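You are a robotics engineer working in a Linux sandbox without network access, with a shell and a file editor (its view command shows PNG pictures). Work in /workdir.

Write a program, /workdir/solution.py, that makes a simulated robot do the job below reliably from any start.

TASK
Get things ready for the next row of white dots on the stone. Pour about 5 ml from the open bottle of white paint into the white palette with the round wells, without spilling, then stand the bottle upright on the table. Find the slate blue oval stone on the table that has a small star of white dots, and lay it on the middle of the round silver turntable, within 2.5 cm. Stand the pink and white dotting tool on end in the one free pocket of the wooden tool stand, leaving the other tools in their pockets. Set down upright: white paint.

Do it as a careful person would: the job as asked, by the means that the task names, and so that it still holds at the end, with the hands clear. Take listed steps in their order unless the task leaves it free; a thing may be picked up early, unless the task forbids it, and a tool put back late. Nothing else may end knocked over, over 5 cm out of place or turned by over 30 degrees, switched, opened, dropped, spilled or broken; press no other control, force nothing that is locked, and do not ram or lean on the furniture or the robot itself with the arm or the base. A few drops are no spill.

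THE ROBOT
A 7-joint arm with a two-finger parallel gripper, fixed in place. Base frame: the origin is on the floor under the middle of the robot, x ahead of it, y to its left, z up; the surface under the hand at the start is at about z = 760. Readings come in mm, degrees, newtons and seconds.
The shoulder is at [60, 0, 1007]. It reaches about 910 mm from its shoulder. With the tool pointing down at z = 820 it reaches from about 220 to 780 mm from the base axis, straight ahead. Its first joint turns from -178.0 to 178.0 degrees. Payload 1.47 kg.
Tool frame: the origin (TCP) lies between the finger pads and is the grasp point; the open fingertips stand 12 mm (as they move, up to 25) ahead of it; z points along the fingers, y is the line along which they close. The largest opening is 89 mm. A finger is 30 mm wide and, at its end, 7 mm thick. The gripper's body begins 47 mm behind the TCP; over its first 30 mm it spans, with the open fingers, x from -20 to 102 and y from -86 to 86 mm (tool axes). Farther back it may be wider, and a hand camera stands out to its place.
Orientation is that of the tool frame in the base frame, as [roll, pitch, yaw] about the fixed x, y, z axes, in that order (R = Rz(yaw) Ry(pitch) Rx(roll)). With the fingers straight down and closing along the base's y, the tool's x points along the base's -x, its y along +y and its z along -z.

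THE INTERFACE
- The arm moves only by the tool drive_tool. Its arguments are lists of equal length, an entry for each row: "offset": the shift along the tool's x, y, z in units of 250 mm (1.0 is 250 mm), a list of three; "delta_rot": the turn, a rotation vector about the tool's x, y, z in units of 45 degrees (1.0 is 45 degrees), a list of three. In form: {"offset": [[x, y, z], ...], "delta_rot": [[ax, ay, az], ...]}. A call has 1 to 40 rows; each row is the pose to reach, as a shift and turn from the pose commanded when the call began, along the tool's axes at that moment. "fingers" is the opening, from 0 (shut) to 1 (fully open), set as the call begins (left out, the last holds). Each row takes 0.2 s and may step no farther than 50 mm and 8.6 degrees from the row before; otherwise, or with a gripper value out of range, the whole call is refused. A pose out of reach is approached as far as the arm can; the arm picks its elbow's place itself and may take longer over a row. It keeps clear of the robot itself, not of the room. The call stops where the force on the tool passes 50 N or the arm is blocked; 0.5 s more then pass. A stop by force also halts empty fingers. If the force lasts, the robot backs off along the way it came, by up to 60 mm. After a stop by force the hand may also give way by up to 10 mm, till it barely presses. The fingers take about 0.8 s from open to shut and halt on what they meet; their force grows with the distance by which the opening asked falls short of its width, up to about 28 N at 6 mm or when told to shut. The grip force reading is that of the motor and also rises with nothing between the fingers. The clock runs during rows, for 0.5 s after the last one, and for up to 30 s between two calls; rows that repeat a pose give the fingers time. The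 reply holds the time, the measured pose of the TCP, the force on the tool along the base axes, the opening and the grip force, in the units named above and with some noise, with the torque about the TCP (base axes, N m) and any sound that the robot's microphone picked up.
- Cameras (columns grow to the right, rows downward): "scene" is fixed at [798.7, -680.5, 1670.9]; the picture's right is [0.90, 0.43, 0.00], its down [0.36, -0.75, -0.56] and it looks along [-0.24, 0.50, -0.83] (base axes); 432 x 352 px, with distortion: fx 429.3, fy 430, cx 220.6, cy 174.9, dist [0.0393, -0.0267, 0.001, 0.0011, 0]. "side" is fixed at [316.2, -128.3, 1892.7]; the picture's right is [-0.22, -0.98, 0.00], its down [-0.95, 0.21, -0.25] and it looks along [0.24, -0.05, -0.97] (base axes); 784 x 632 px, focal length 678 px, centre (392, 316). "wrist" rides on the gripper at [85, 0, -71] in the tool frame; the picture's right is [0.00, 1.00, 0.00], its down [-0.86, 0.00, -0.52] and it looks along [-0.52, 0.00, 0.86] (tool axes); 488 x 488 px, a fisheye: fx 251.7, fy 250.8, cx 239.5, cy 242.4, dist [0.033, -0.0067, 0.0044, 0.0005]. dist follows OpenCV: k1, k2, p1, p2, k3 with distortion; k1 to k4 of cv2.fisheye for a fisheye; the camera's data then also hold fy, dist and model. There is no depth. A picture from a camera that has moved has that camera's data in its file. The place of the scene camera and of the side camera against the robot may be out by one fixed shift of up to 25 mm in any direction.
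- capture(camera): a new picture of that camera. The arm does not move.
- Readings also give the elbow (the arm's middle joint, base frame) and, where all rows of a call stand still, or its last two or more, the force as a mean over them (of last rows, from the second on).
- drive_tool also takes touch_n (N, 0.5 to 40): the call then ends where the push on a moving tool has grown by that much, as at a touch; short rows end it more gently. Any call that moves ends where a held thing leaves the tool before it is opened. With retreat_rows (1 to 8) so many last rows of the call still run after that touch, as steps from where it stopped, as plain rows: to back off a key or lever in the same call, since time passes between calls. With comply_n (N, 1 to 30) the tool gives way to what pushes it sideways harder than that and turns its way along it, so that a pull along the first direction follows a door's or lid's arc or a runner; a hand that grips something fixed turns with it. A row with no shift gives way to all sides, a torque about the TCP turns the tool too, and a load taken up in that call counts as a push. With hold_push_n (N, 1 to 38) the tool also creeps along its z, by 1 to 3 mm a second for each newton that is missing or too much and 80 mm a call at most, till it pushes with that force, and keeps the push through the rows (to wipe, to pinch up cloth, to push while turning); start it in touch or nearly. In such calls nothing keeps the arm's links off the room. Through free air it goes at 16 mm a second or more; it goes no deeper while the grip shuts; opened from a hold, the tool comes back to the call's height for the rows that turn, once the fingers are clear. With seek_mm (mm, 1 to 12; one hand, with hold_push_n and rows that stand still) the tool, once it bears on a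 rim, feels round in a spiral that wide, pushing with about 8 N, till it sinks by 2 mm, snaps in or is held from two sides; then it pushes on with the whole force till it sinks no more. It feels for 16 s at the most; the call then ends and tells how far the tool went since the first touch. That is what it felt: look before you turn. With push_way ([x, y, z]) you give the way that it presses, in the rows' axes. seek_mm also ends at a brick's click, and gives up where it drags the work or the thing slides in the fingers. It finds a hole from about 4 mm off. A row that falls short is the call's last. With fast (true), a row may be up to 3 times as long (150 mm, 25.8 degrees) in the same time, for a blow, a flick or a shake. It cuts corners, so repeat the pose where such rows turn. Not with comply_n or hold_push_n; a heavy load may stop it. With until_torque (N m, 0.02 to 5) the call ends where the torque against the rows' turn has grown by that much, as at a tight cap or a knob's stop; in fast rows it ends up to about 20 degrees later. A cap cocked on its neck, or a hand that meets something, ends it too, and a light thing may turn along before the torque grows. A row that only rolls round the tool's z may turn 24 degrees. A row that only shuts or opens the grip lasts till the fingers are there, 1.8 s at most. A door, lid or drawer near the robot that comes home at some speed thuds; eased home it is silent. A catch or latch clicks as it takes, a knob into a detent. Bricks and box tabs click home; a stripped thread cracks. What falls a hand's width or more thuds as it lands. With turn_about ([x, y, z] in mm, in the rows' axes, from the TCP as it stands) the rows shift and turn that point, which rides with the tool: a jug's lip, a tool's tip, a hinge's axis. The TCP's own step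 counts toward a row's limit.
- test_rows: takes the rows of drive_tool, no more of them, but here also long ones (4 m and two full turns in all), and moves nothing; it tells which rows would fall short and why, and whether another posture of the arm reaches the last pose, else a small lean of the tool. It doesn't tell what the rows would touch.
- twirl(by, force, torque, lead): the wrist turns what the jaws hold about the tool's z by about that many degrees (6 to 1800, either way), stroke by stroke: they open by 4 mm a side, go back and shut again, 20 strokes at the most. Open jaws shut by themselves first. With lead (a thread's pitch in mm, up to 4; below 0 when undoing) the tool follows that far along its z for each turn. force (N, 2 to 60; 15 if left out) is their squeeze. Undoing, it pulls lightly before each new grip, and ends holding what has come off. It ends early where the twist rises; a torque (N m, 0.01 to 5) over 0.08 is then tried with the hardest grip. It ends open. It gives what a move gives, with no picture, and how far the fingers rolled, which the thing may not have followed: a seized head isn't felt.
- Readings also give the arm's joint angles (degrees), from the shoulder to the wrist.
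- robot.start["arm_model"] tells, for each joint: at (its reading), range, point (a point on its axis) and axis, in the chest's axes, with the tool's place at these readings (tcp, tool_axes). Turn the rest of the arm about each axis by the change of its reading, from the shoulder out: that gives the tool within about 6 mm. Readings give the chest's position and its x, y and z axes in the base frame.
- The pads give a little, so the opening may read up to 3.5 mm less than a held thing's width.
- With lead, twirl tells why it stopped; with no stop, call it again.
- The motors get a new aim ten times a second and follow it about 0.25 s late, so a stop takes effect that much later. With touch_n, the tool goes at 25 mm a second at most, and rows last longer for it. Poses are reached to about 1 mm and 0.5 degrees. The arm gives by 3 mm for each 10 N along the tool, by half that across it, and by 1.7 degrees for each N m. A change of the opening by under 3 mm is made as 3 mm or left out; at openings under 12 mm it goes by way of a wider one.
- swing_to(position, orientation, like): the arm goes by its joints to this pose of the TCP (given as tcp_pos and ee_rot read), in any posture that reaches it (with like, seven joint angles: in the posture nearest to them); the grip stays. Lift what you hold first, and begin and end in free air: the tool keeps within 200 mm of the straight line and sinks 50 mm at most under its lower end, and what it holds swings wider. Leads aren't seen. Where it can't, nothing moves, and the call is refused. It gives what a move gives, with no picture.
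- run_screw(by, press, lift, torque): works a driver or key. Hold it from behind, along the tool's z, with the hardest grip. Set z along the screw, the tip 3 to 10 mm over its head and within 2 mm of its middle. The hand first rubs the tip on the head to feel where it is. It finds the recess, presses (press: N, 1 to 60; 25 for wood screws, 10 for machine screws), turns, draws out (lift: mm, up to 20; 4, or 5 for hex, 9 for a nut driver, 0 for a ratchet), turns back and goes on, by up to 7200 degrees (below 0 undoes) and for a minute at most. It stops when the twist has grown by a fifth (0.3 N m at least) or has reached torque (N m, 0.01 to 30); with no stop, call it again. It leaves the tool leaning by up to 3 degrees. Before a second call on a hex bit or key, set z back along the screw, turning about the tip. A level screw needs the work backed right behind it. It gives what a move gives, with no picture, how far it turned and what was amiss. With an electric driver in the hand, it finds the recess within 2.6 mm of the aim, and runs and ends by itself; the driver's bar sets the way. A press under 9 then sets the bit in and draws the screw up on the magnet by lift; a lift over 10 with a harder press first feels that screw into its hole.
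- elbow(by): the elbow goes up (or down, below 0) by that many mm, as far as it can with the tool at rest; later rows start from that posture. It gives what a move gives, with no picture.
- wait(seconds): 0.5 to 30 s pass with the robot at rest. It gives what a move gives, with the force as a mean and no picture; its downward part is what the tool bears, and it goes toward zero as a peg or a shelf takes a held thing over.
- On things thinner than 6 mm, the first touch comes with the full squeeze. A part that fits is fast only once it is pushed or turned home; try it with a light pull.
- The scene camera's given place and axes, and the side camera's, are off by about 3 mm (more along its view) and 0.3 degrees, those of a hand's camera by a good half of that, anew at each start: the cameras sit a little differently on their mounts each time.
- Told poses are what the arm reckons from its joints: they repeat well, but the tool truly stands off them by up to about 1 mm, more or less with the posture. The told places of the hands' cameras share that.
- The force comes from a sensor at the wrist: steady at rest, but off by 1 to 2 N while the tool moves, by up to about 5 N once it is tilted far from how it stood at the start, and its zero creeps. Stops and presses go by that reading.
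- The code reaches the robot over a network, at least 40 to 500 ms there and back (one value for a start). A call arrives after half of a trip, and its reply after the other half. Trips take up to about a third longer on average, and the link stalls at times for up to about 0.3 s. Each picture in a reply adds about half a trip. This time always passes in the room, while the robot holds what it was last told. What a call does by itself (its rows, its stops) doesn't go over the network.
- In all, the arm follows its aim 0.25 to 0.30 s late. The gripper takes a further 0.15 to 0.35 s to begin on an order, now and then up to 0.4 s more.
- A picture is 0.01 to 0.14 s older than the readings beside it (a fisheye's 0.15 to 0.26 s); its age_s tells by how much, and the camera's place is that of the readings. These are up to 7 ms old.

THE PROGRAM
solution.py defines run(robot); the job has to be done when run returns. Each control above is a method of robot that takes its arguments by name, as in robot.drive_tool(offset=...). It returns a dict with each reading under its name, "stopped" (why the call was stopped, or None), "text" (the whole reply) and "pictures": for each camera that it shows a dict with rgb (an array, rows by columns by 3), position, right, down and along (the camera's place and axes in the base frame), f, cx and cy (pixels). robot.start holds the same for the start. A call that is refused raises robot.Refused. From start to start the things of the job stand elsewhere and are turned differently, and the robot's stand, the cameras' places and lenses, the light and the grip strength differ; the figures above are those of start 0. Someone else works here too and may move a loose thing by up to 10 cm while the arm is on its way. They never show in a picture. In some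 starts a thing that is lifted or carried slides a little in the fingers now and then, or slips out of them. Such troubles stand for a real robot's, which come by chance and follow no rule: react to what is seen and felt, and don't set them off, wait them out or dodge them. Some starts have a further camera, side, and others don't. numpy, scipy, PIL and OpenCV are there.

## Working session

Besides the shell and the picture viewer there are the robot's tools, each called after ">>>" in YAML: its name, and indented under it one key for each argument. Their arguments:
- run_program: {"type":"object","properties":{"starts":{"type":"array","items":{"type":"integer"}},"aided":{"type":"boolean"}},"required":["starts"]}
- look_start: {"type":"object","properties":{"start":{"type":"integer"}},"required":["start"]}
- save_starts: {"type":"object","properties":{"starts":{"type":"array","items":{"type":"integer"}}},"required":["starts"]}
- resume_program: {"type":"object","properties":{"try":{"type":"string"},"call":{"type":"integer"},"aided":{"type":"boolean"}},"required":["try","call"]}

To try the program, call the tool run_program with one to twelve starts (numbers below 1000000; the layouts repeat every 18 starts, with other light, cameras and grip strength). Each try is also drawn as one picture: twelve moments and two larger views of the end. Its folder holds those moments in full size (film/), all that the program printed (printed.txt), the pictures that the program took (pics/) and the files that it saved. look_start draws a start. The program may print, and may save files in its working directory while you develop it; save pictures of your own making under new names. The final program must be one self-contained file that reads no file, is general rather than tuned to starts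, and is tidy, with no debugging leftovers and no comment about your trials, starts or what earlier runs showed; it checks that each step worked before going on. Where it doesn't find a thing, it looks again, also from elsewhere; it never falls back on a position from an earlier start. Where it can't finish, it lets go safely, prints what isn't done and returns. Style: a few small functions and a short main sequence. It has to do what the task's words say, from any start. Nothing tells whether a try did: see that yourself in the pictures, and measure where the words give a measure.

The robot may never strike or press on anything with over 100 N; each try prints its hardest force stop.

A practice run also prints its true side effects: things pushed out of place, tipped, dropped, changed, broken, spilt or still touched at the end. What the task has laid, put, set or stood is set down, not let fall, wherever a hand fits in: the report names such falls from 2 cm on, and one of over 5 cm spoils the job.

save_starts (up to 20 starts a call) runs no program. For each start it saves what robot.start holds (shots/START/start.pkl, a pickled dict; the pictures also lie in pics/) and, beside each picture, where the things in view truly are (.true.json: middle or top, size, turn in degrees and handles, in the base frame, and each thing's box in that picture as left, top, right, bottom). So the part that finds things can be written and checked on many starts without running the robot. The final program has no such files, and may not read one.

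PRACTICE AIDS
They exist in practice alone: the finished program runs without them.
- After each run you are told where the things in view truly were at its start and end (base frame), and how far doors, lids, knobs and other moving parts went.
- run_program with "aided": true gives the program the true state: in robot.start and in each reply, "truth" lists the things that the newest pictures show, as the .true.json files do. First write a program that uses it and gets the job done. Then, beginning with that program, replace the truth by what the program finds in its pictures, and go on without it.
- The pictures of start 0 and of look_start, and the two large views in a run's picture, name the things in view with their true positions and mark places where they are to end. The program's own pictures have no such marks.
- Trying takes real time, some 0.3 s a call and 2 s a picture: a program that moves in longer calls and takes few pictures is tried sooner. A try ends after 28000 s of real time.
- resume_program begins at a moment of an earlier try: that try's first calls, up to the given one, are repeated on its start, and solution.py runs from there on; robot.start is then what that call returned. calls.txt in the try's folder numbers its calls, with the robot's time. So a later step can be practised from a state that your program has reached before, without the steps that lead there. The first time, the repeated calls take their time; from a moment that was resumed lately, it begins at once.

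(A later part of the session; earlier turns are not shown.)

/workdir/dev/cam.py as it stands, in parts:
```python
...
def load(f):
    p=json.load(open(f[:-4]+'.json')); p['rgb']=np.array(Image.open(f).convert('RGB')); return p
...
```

```bash
cd /workdir; ls; ls dev; cat dev/base.py; cat dev/kin.py; cat dev/cam.py; cat dev/mont.py
```

```text
dev
pics
runs
shots
solution.py
start0
v
base.py
cam.py
e1.py
e2.py
e3.py
e4.py
kin.py
mont.py
t1.py
import numpy as np, cv2, pickle, time
from scipy.spatial.transform import Rotation as Rot
def unit(v):
    v=np.asarray(v,float); return v/np.linalg.norm(v)
def rot(axis,deg): return Rot.from_rotvec(unit(axis)*np.radians(deg)).as_matrix()
def hand(az,tilt,roll=0):
    """tilt from down toward azimuth az; roll 0: camera under/behind, 180: camera on top/ahead"""
    return rot([0,0,1],az)@rot([0,1,0],-tilt)@np.diag([-1.,1,-1])@rot([0,0,1],roll)
class Arm:
    def __init__(s,robot):
        s.r=robot; s.take(robot.start); s.n=0
    def take(s,r):
        s.last=r; s.p=np.array(r['tcp_pos'],float); s.R=Rot.from_euler('xyz',r['ee_rot'],degrees=True).as_matrix(); s.q=np.array(r['joint angles'],float); return r
    def follow(s,poses,**kw):
        for k in range(0,len(poses),40):
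            rows=poses[k:k+40]
            off=[(s.R.T@(p-s.p)/250).tolist() for p,R in rows]
            dr=[(Rot.from_matrix(s.R.T@R).as_rotvec(degrees=True)/45).tolist() for p,R in rows]
            r=s.take(s.r.drive_tool(offset=off,delta_rot=dr,**kw))
            if r['stopped']: print('STOP',r['stopped']); break
        return r
    def move(s,p=None,R=None,step=35,turn=7,hold=0,**kw):
        p=s.p if p is None else np.array(p,float); R=s.R if R is None else R
        rv=Rot.from_matrix(s.R.T@R).as_rotvec()
        n=int(max(1,np.ceil(np.linalg.norm(p-s.p)/step),np.ceil(np.degrees(np.linalg.norm(rv))/turn)))
        poses=[(s.p+(p-s.p)*t,s.R@Rot.from_rotvec(rv*t).as_matrix()) for t in np.arange(1,n+1)/n]
        return s.follow(poses+[poses[-1]]*hold,**kw)
    def swing(s,p,R,like=None):
        kw={} if like is None else {'like':[float(v) for v in like]}
        return s.take(s.r.swing_to(position=[float(v) for v in p],orientation=Rot.from_matrix(R).as_euler('xyz',degrees=True).tolist(),**kw))
    def grip(s,mm,rows=1):
        return s.take(s.r.drive_tool(offset=[[0,0,0]]*rows,delta_rot=[[0,0,0]]*rows,fingers=float(np.clip(mm/89,0,1))))
    def cap(s,cam='wrist'):
        s.lastcap=s.r.capture(camera=cam); return s.lastcap['pictures'][cam]
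def truth(r):
    return {t['name']:t for t in r['truth']}
class Kin:
    def __init__(s,start):
        m=start['arm_model']; c=np.array(start['chest position'])
        s.at=np.array(m['at']); s.lo,s.hi=np.array(m['range']).T
        s.pt=np.array(m['point'])+c; s.ax=np.array([unit(v) for v in m['axis']])
        s.tcp=np.array(m['tcp'])+c; s.R0=Rot.from_matrix(np.array(m['tool_axes']).T).as_matrix()
    def fk(s,q):
        R=np.eye(3); t=np.zeros(3); P=[];A=[]
        Rs=Rot.from_rotvec(s.ax*np.radians(q-s.at)[:,None]).as_matrix()
        for p,a,Rj in zip(s.pt,s.ax,Rs):
            P.append(R@p+t); A.append(R@a)
            t=t+R@(p-Rj@p); R=R@Rj
        return R@s.tcp+t,R@s.R0,np.array(P),np.array(A)
    def ik(s,p,R,q,iters=60,pull=0.3):
        q=np.array(q,float)
        for i in range(iters):
            t,Rt,P,A=s.fk(q)
            e=np.r_[(p-t)/300,Rot.from_matrix(R@Rt.T).as_rotvec()]
            J=np.r_[np.cross(A,t-P).T/300,A.T]
            Ji=J.T@np.linalg.inv(J@J.T+1e-3*np.eye(6))
            g=np.zeros(7); g[2]=-np.radians(q[2])*pull*(i<iters-15)
            d=Ji@e+(np.eye(7)-Ji@J)@g
            d*=min(1,0.4/max(1e-9,np.abs(d).max()))
            q=np.clip(q+np.degrees(d),s.lo+3,s.hi-3)
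            if np.abs(d).max()<1e-4: break
        return q,np.linalg.norm(e)*300
    def solve(s,p,R):
        out=[]
        az=np.degrees(np.arctan2(p[1],p[0]-60))
        for q5 in (0,-90,90):
            for q7 in (-120,0,120):
                q,e=s.ik(np.array(p,float),R,[az,10,0,80,q5,60,q7])
                if e<1 and not any(np.abs(q-o).max()<10 for o in out): out.append(q)
        return out
import numpy as np, cv2, json
from PIL import Image
def load(f):
    p=json.load(open(f[:-4]+'.json')); p['rgb']=np.array(Image.open(f).convert('RGB')); return p
def axes(p): return np.array([p['right'],p['down'],p['along']],float)
def proj(p,X):
    c=(np.asarray(X,float)-p['position'])@axes(p).T
    r=np.hypot(c[...,0],c[...,1])+1e-9; t=np.arctan2(r,c[...,2]); k=p['dist']
    d=t*(1+k[0]*t**2+k[1]*t**4+k[2]*t**6+k[3]*t**8)/r
    return np.stack([p['cx']+p['f']*d*c[...,0],p['cy']+p['fy']*d*c[...,1]],-1)
def ray(p,uv):
    x=(uv[0]-p['cx'])/p['f']; y=(uv[1]-p['cy'])/p['fy']; d=np.hypot(x,y); t=d;k=p['dist']
    for i in range(10): t=d/(1+k[0]*t**2+k[1]*t**4+k[2]*t**6+k[3]*t**8)
    return np.array([np.sin(t)*x/d,np.sin(t)*y/d,np.cos(t)])@axes(p)
def ortho(p,c,half,z,res,yaw=0):
    u=np.arange(-half[0],half[0],res); v=np.arange(-half[1],half[1],res); U,V=np.meshgrid(u,v); cs,sn=np.cos(np.radians(yaw)),np.sin(np.radians(yaw))
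    X=np.stack([c[0]+U*cs-V*sn,c[1]+U*sn+V*cs,U*0+z],-1); m=proj(p,X).astype('f4')
    return cv2.remap(p['rgb'],m[...,0],m[...,1],cv2.INTER_CUBIC)
def grid(im,half,res,step=10):
    im=im.copy()
    for x in np.arange(-200,201,step):
        c=int(round((x+half[0])/res)); r=int(round((x+half[1])/res))
        col=(255,0,0) if x==0 else (0,160,255)
        if 0<=c<im.shape[1]: im[::4,c]=col
        if 0<=r<im.shape[0]: im[r,::4]=col
    return im
import sys
from PIL import Image, ImageDraw
def mont(files,out,n=4,scale=1,crop=None):
    ims=[Image.open(f).convert('RGB') for f in files]
    if crop: ims=[i.crop(crop) for i in ims]
    ims=[i.resize((int(i.width*scale),int(i.height*scale)),Image.BICUBIC) for i in ims]
    w=max(i.width for i in ims);h=max(i.height for i in ims)
    M=Image.new('RGB',(w*min(n,len(ims)),h*((len(ims)+n-1)//n)))
    for k,i in enumerate(ims):
        ImageDraw.Draw(i).text((2,2),'/'.join(files[k].split('/')[-3::2])[:34],fill=(255,255,0)); M.paste(i,(w*(k%n),h*(k//n)))
    M.save(out)
if __name__=='__main__':
    out,n,scale,crop=sys.argv[1:5]
    mont(sys.argv[5:],out,int(n),float(scale),None if crop=='-' else tuple(map(int,crop.split(','))))
```

```bash
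cd /workdir; cat dev/e4.py; cat dev/e3.py; ls runs; cat shots/0/pics/*wrist*.true.json | head -c 3000
```

```text
CAM=np.array([85,0,-71.])
def polar(az,r,z): return np.array([60+r*np.cos(np.radians(az)),r*np.sin(np.radians(az)),z])
def bearing(p): return np.degrees(np.arctan2(p[1],p[0]-60))
def run(robot):
    a=Arm(robot); T=truth(robot.start); k=Kin(robot.start)
    def shot(name,p,R):
        a.move(p,R,hold=2); pic=a.cap(); 
        print(name,np.round(a.p-p,1),a.q)
        pickle.dump((pic,a.p,a.R,T),open(name+'.pkl','wb'))
    p,R=polar(10,400,1100),hand(10,20,180)
    q,e=k.ik(p,R,[10,0,0,100,0,60,0]); a.swing(p,R,q)
    shot('ov0',p,R)
    print(robot.test_rows(offset=[[0,0,.1],[0,0,4]],delta_rot=[[0,0,0],[0,0,0]]))
    shot('ov1',polar(-20,400,1100),hand(-20,20,180))
    a.move(polar(10,350,1100),hand(10,10,180))
    shot('ov2',polar(45,300,1100),hand(45,5,180))
    def over(name,x,h,az,lean,back=0):
        R=hand(az,lean,180); c=np.array([x[0],x[1],h])-rot([0,0,1],az)@[back,0,0]
        shot(name,c-R@CAM,R)
    b=T['white paint bottle']['centre']
    over('bottle',b,1060,bearing(b)+90,25)
    a.move(polar(25,400,1050),hand(25,20,180))
    for n,m in (('palette','paint palette'),('stone','slate blue oval stone'),('tool','pink and white dotting tool'),('turntable','turntable top')):
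        x=T[m].get('centre',T[m].get('top')); over(n,x,1020,bearing(x),25)
    x=T['free tool stand pocket']['top']; over('pocket',x,1020,bearing(x),40,70)
def run(robot):
    t0=time.time()
    a=Arm(robot); T=truth(robot.start); k=Kin(robot.start)
    spot=KEY[robot.start['pictures']['scene']['f']]
    b=np.array(T['white paint bottle']['centre']); P=T['paint palette']; pal=np.array(P['centre'])
    G=70
    az=np.degrees(np.arctan2(b[1],b[0]-60))-90
    R=hand(az,G,180); g=b+[0,0,5]-R[:,2]*5
    pre=g-R[:,2]*70+[0,0,60]
    q,e=k.ik(pre,R,[az+110,30,0,100,-60,80,140])
    a.swing(pre,R,q)
    a.move(g-R[:,2]*70,R)
    a.move(g,R,step=20)
    r=a.grip(0,3)
    a.move(g+[0,0,80],R,step=20); print('t',time.time()-t0,a.last['clock'])
    Rg=hand(0,G,180)
    well=pal+rot([0,0,1],P['yaw'])@[spot[0],spot[1],0]
    psi=np.degrees(np.arctan2(well[1],well[0]-60))-90
    def pose(tau,h=0):
        B=rot([0,0,1],psi)@rot([0,1,0],tau); c,s=np.cos(np.radians(tau)),np.sin(np.radians(tau))
        h+=max(100*c+10*s,40*c+16*s)+7
        lip=np.array([well[0],well[1],772+h])-rot([0,0,1],psi)@[2,0,0]
        return lip-B@[7,0,45]-B@Rg[:,2]*5,B@Rg
    a.move(*pose(0,30),step=25)
    a.follow([pose(t,30-t*.4) for t in np.arange(4,69,4)])
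    print('t',time.time()-t0,a.last['clock'])
    t=68
    while t<100:
        im=a.cap()['rgb'].astype(float).mean(2)
        prof=im[244:272:2,237:242].mean(1)/im[282:289,237:242].mean()
        print(t,prof.round(2),round(time.time()-t0))
        if prof[:4].mean()>.92: break
        t+=1 if prof.max()>.85 else 2.5
        a.move(*pose(t),step=10,turn=1,hold=2)
    for i in range(4):
        t+=1
        a.move(*pose(t),step=10,turn=1,hold=6); a.cap(); print(t,a.last['ee_rot'],a.last['clock'],round(time.time()-t0))
    robot.wait(seconds=2); a.cap()
    a.follow([pose(u,(t-u)*.4) for u in np.arange(t-4,50,-4)]); a.cap()
    robot.wait(seconds=3); a.cap()
    print('t',time.time()-t0,a.last['clock'])
002_start0
003_start0
004_start10
005_start10
007_start28
007_start46
007_start64
007_start82
008_start0
008_start1
008_start11
008_start12
008_start2
008_start3
008_start4
008_start5
008_start6
008_start7
008_start8
008_start9
{"time_s": 0.0, "things": [{"name": "white paint bottle", "centre": [279.0, 112.0, 810.0], "size": [34.0, 34.0, 100.0], "yaw": 57.0, "tilt": 0, "foot_top_z": [760.0, 860.0], "box": [370, 81, 430, 121]}, {"name": "paint palette", "centre": [766.0, -8.0, 766.0], "size": [91.0, 133.0, 12.0], "yaw": 37.0, "tilt": 1, "foot_top_z": [760.0, 773.0], "box": [255, 302, 318, 343]}, {"name": "craft table", "top": [620.0, -150.0, 760.0], "size": [1460.0, 760.0], "yaw": -90.0}, {"name": "slate blue oval stone", "centre": [622.0, -18.0, 770.0], "size": [53.0, 83.0, 18.0], "yaw": -87.0, "tilt": 0, "foot_top_z": [761.0, 779.0], "box": [277, 257, 304, 294]}, {"name": "turntable top", "top": [580.0, -420.0, 793.0], "size": [120.0, 120.0], "yaw": -90.0}, {"name": "pink and white dotting tool", "centre": [703.0, -206.0, 766.0], "size": [136.0, 10.0, 10.0], "yaw": 4.0,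 "tilt": 11, "foot_top_z": [759.0, 772.0], "box": [194, 281, 206, 325]}, {"name": "free tool stand pocket", "top": [862.0, -258.0, 768.0], "size": [13.0, 13.0], "yaw": -90.0}, {"name": "paint bottle cap", "centre": [410.0, 100.0, 767.0], "size": [23.0, 23.0, 15.0], "yaw": -90.0, "tilt": 0, "foot_top_z": [760.0, 775.0], "box": [360, 168, 376, 184]}, {"name": "paper towel", "centre": [638.0, -138.0, 760.0], "corners": [[786.0, -7.0, 760.0], [507.0, 10.0, 760.0], [489.0, -269.0, 760.0], [769.0, -287.0, 760.0]], "top_z": 760.0, "own_corners": [[507.0, 10.0, 760.0], [489.0, -269.0, 760.0], [769.0, -287.0, 760.0], [786.0, -7.0, 760.0]], "lies_open": 1.0, "box": [155, 214, 311, 324]}, {"name": "blue paint pot", "centre": [610.0, 100.0, 774.0], "size": [48.0, 47.0, 28.0], "yaw": -90.0, "tilt": 0, "foot_top_z": [760.0, 788.0], "box": [334, 260, 360, 285]}]}
```

```bash
cd /workdir; cat > dev/pm.py <<'E'
import sys,pickle,numpy as np,cv2
from PIL import Image,ImageDraw
name=sys.argv[1]; S=[int(s) for s in sys.argv[2].split(',')]; n=int(sys.argv[3])
ims=[]
for s in S:
    pic=pickle.load(open(f'runs/008_start{s}/{name}.pkl','rb'))[0]
    im=Image.fromarray(np.array(pic['rgb'],'u1')); ImageDraw.Draw(im).text((3,3),str(s),fill=(255,255,0)); ims.append(im)
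M=Image.new('RGB',(488*n,488*((len(ims)+n-1)//n)))
for k,i in enumerate(ims): M.paste(i,(488*(k%n),488*(k//n)))
M.save('v/m.png')
E
python dev/pm.py ov0 0,1,2,3,4,5,6,7,8,9,11,12 4; cat runs/008_start0/printed.txt | head -20
```

```text
ov0 [-0.2  0.6  0.9] [  9.7 -31.1   0.3 130.3   0.2  60.9  -0.3]
{'stopped': None, 'text': 'would fall short: row 2 (row 2: joint 2 at its end (1 is at the shoulder); short by 245.0 mm and 0.0 degrees; no clear posture reaches the last pose from here)', 'would fall short': 'row 2 (row 2: joint 2 at its end (1 is at the shoulder); short by 245.0 mm and 0.0 degrees; no clear posture reaches the last pose from here)', 'truth': [{'name': 'white paint bottle', 'centre': [279.0, 112.0, 810.0], 'size': [34.0, 34.0, 100.0], 'yaw': 57.0, 'tilt': 0, 'foot_top_z': [760.0, 860.0]}, {'name': 'paint palette', 'centre': [766.0, -8.0, 766.0], 'size': [91.0, 133.0, 12.0], 'yaw': 37.0, 'tilt': 1, 'foot_top_z': [760.0, 773.0]}, {'name': 'craft table', 'top': [620.0, -150.0, 760.0], 'size': [1460.0, 760.0], 'yaw': -90.0}, {'name': 'slate blue oval stone', 'centre': [622.0, -18.0, 770.0], 'size': [53.0, 83.0, 18.0], 'yaw': -87.0, 'tilt': 0, 'foot_top_z': [761.0, 779.0]}, {'name': 'turntable top', 'top': [580.0, -420.0, 793.0], 'size': [120.0, 120.0], 'yaw': -90.0}, {'name': 'pink and white dotting tool', 'centre': [703.0, -206.0, 766.0], 'size': [136.0, 10.0, 10.0], 'yaw': 4.0, 'tilt': 11, 'foot_top_z': [759.0, 772.0]}, {'name': 'free tool stand pocket', 'top': [862.0, -258.0, 768.0], 'size': [13.0, 13.0], 'yaw': -90.0}, {'name': 'paint bottle cap', 'centre': [410.0, 100.0, 767.0], 'size': [23.0, 23.0, 15.0], 'yaw': -90.0, 'tilt': 0, 'foot_top_z': [760.0, 775.0]}, {'name': 'small mixing cup', 'centre': [545.0, 195.0, 780.0], 'size': [48.0, 47.0, 40.0], 'yaw':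 -90.0, 'tilt': 0, 'foot_top_z': [760.0, 800.0]}, {'name': 'blue paint pot', 'centre': [610.0, 100.0, 774.0], 'size': [48.0, 47.0, 28.0], 'yaw': -90.0, 'tilt': 0, 'foot_top_z': [760.0, 788.0]}, {'name': 'pink pot lid', 'centre': [650.0, 185.0, 784.0], 'size': [54.0, 54.0, 10.0], 'yaw': -90.0, 'tilt': 0, 'foot_top_z': [779.0, 789.0]}, {'name': 'paint bottle cap', 'centre': [750.0, 140.0, 856.0], 'size': [23.0, 23.0, 15.0], 'yaw': -105.0, 'tilt': 0, 'foot_top_z': [848.0, 863.0]}, {'name': 'pink paint pot', 'centre': [650.0, 185.0, 773.0], 'size': [46.0, 46.0, 25.0], 'yaw': -90.0, 'tilt': 0, 'foot_top_z': [760.0, 785.0]}, {'name': 'bare oval cement stone', 'centre': [550.0, 310.0, 769.0], 'size': [53.0, 83.0, 18.0], 'yaw': -102.0, 'tilt': 0, 'foot_top_z': [760.0, 778.0]}, {'name': 'wooden stirring stick', 'centre': [603.0, 270.0, 761.0], 'size': [114.0, 10.0, 2.0], 'yaw': -94.0, 'tilt': 0, 'foot_top_z': [760.0, 762.0]}, {'name': 'teal pot lid', 'centre': [665.0, 260.0, 784.0], 'size': [54.0, 54.0, 10.0], 'yaw': -90.0, 'tilt': 0, 'foot_top_z': [779.0, 789.0]}], 'pictures': {}}
ov1 [-1.   0.1 -1.2] [ -6.6 -32.1 -10.4 130.9  -7.5  60.7   6.1]
ov2 [ 0.7 -0.4 -0.2] [ 25.1 -40.   12.9 129.7   9.1  84.5 -10.1]
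bottle [ 0.1  0.7 -0.5] [  41.7  -47.1  -38.4  151.7   -2.6   74.  -101.6]
palette [1.1 0.2 1.6] [  4.6  23.7  -5.8 103.1   4.6  28.2  -3.2]
stone [-0.3  0.6 -0.4] [  5.8  -1.2  -7.6 136.7  -1.4  19.5   1.2]
tool [ 0.2 -0.5 -0. ] [ -5.   18.8 -13.5 111.    8.9  25.9  -6.2]
turntable [-0.  -0.1 -0.6] [-18.9  18.3 -20.9 112.6  14.   25.9  -9.9]
pocket [ 0.2 -0.3 -0.7] [-10.6  38.3  -7.9  90.5  15.2  11.9 -10.8]
```

View /workdir/v/m.png

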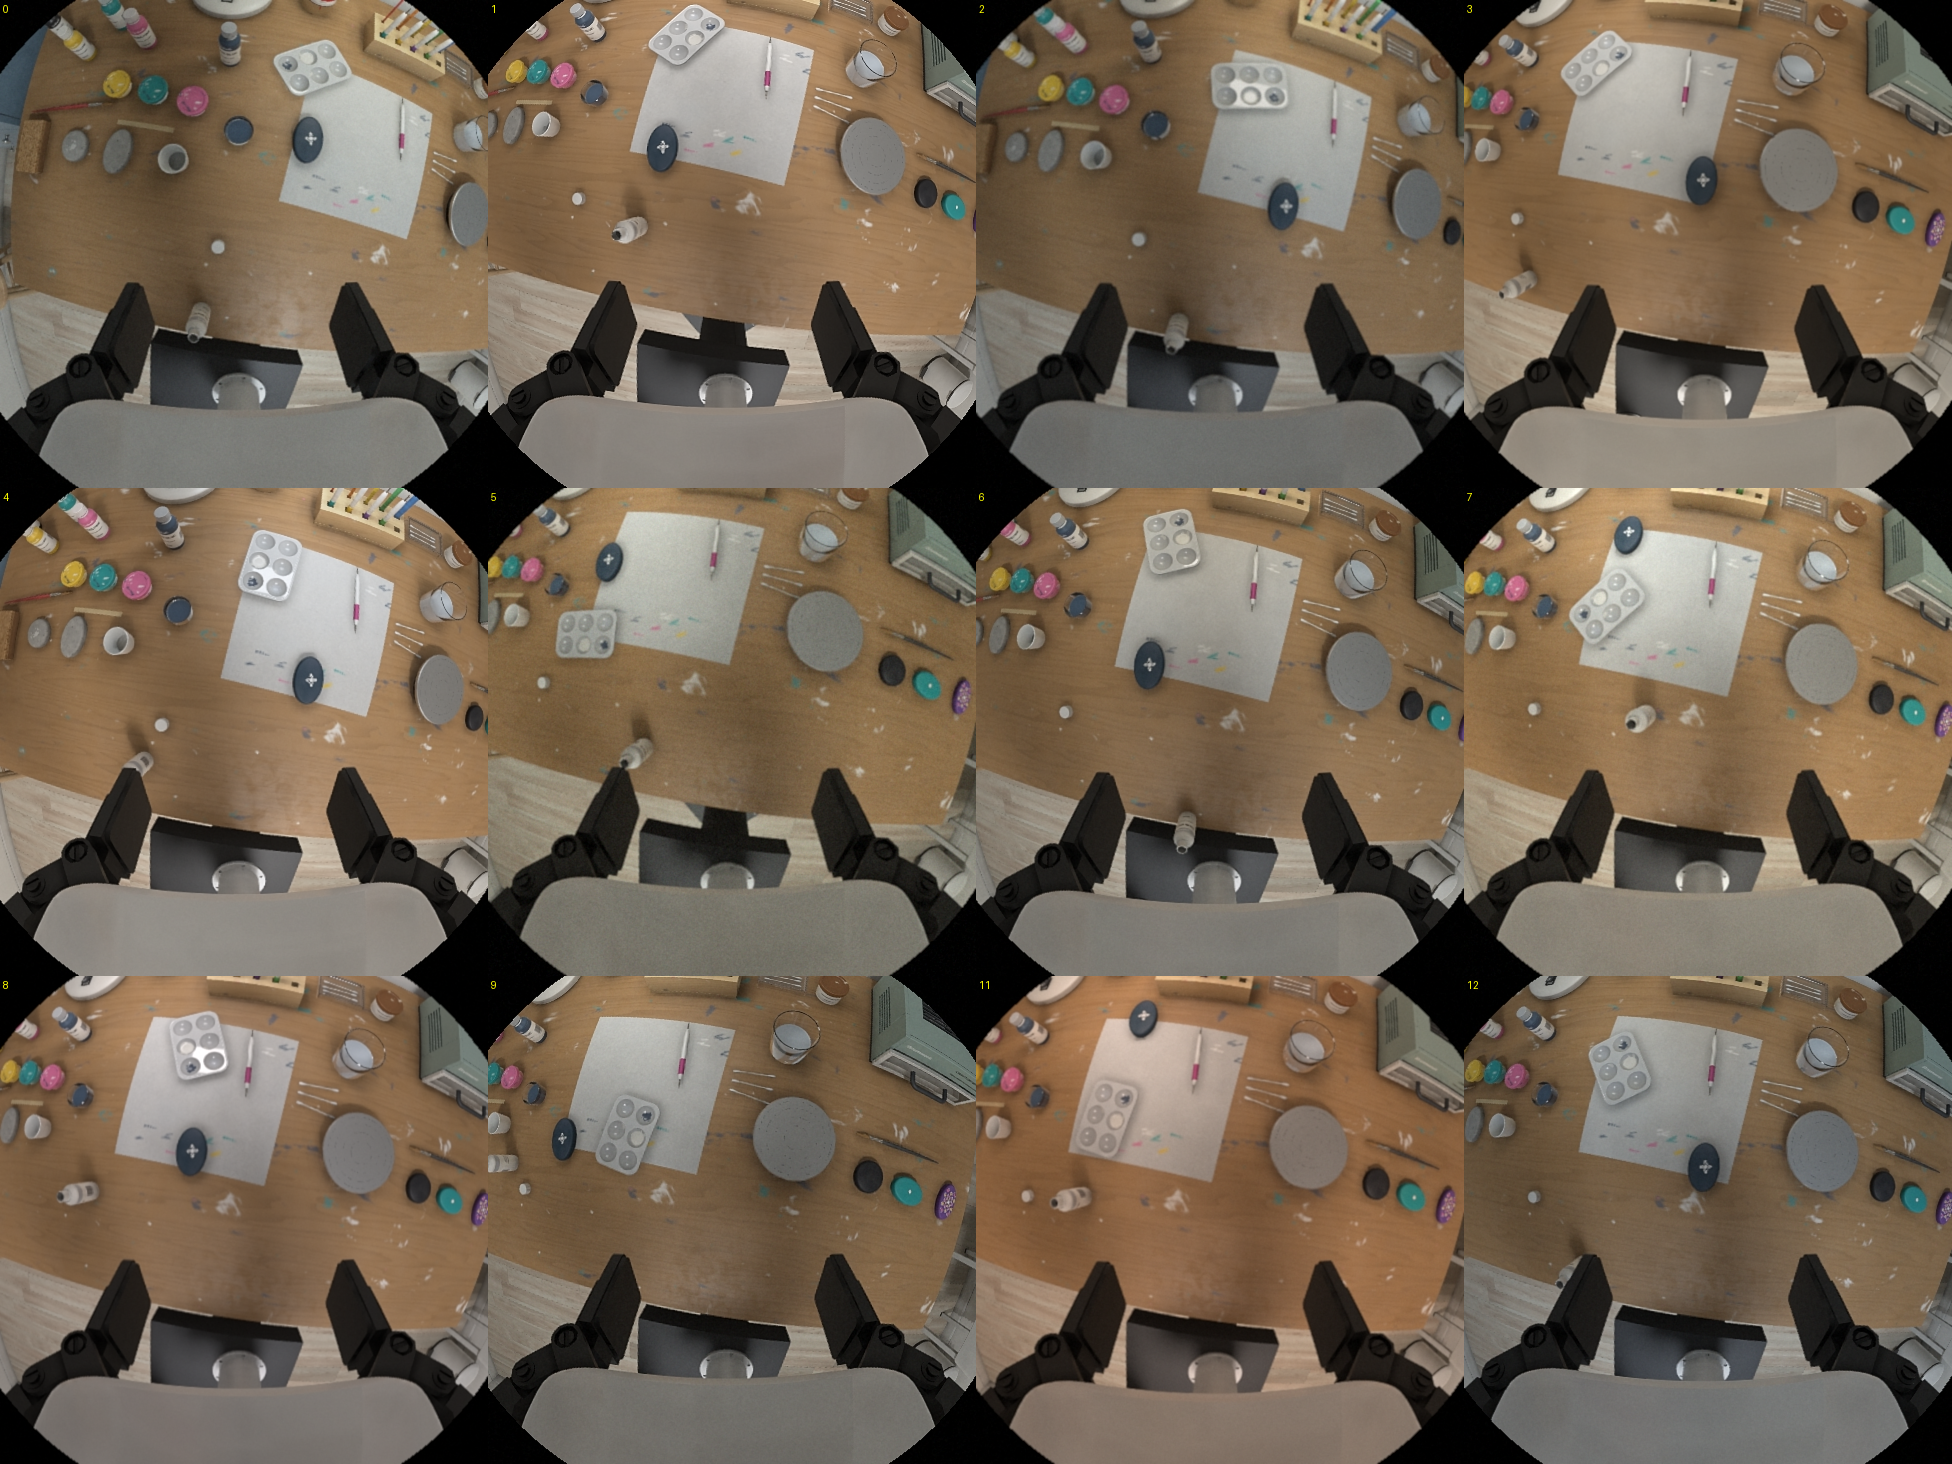

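```bash
cd /workdir; python dev/pm.py bottle 0,2,4,5,6,8,9,12 4; cp v/m.png v/m1.png; python dev/pm.py palette 0,2,4,5,7,8,9,11 4;cp v/m.png v/m2.png; python dev/pm.py pocket 0,2,5,11 4
```

```text
(no output)
```

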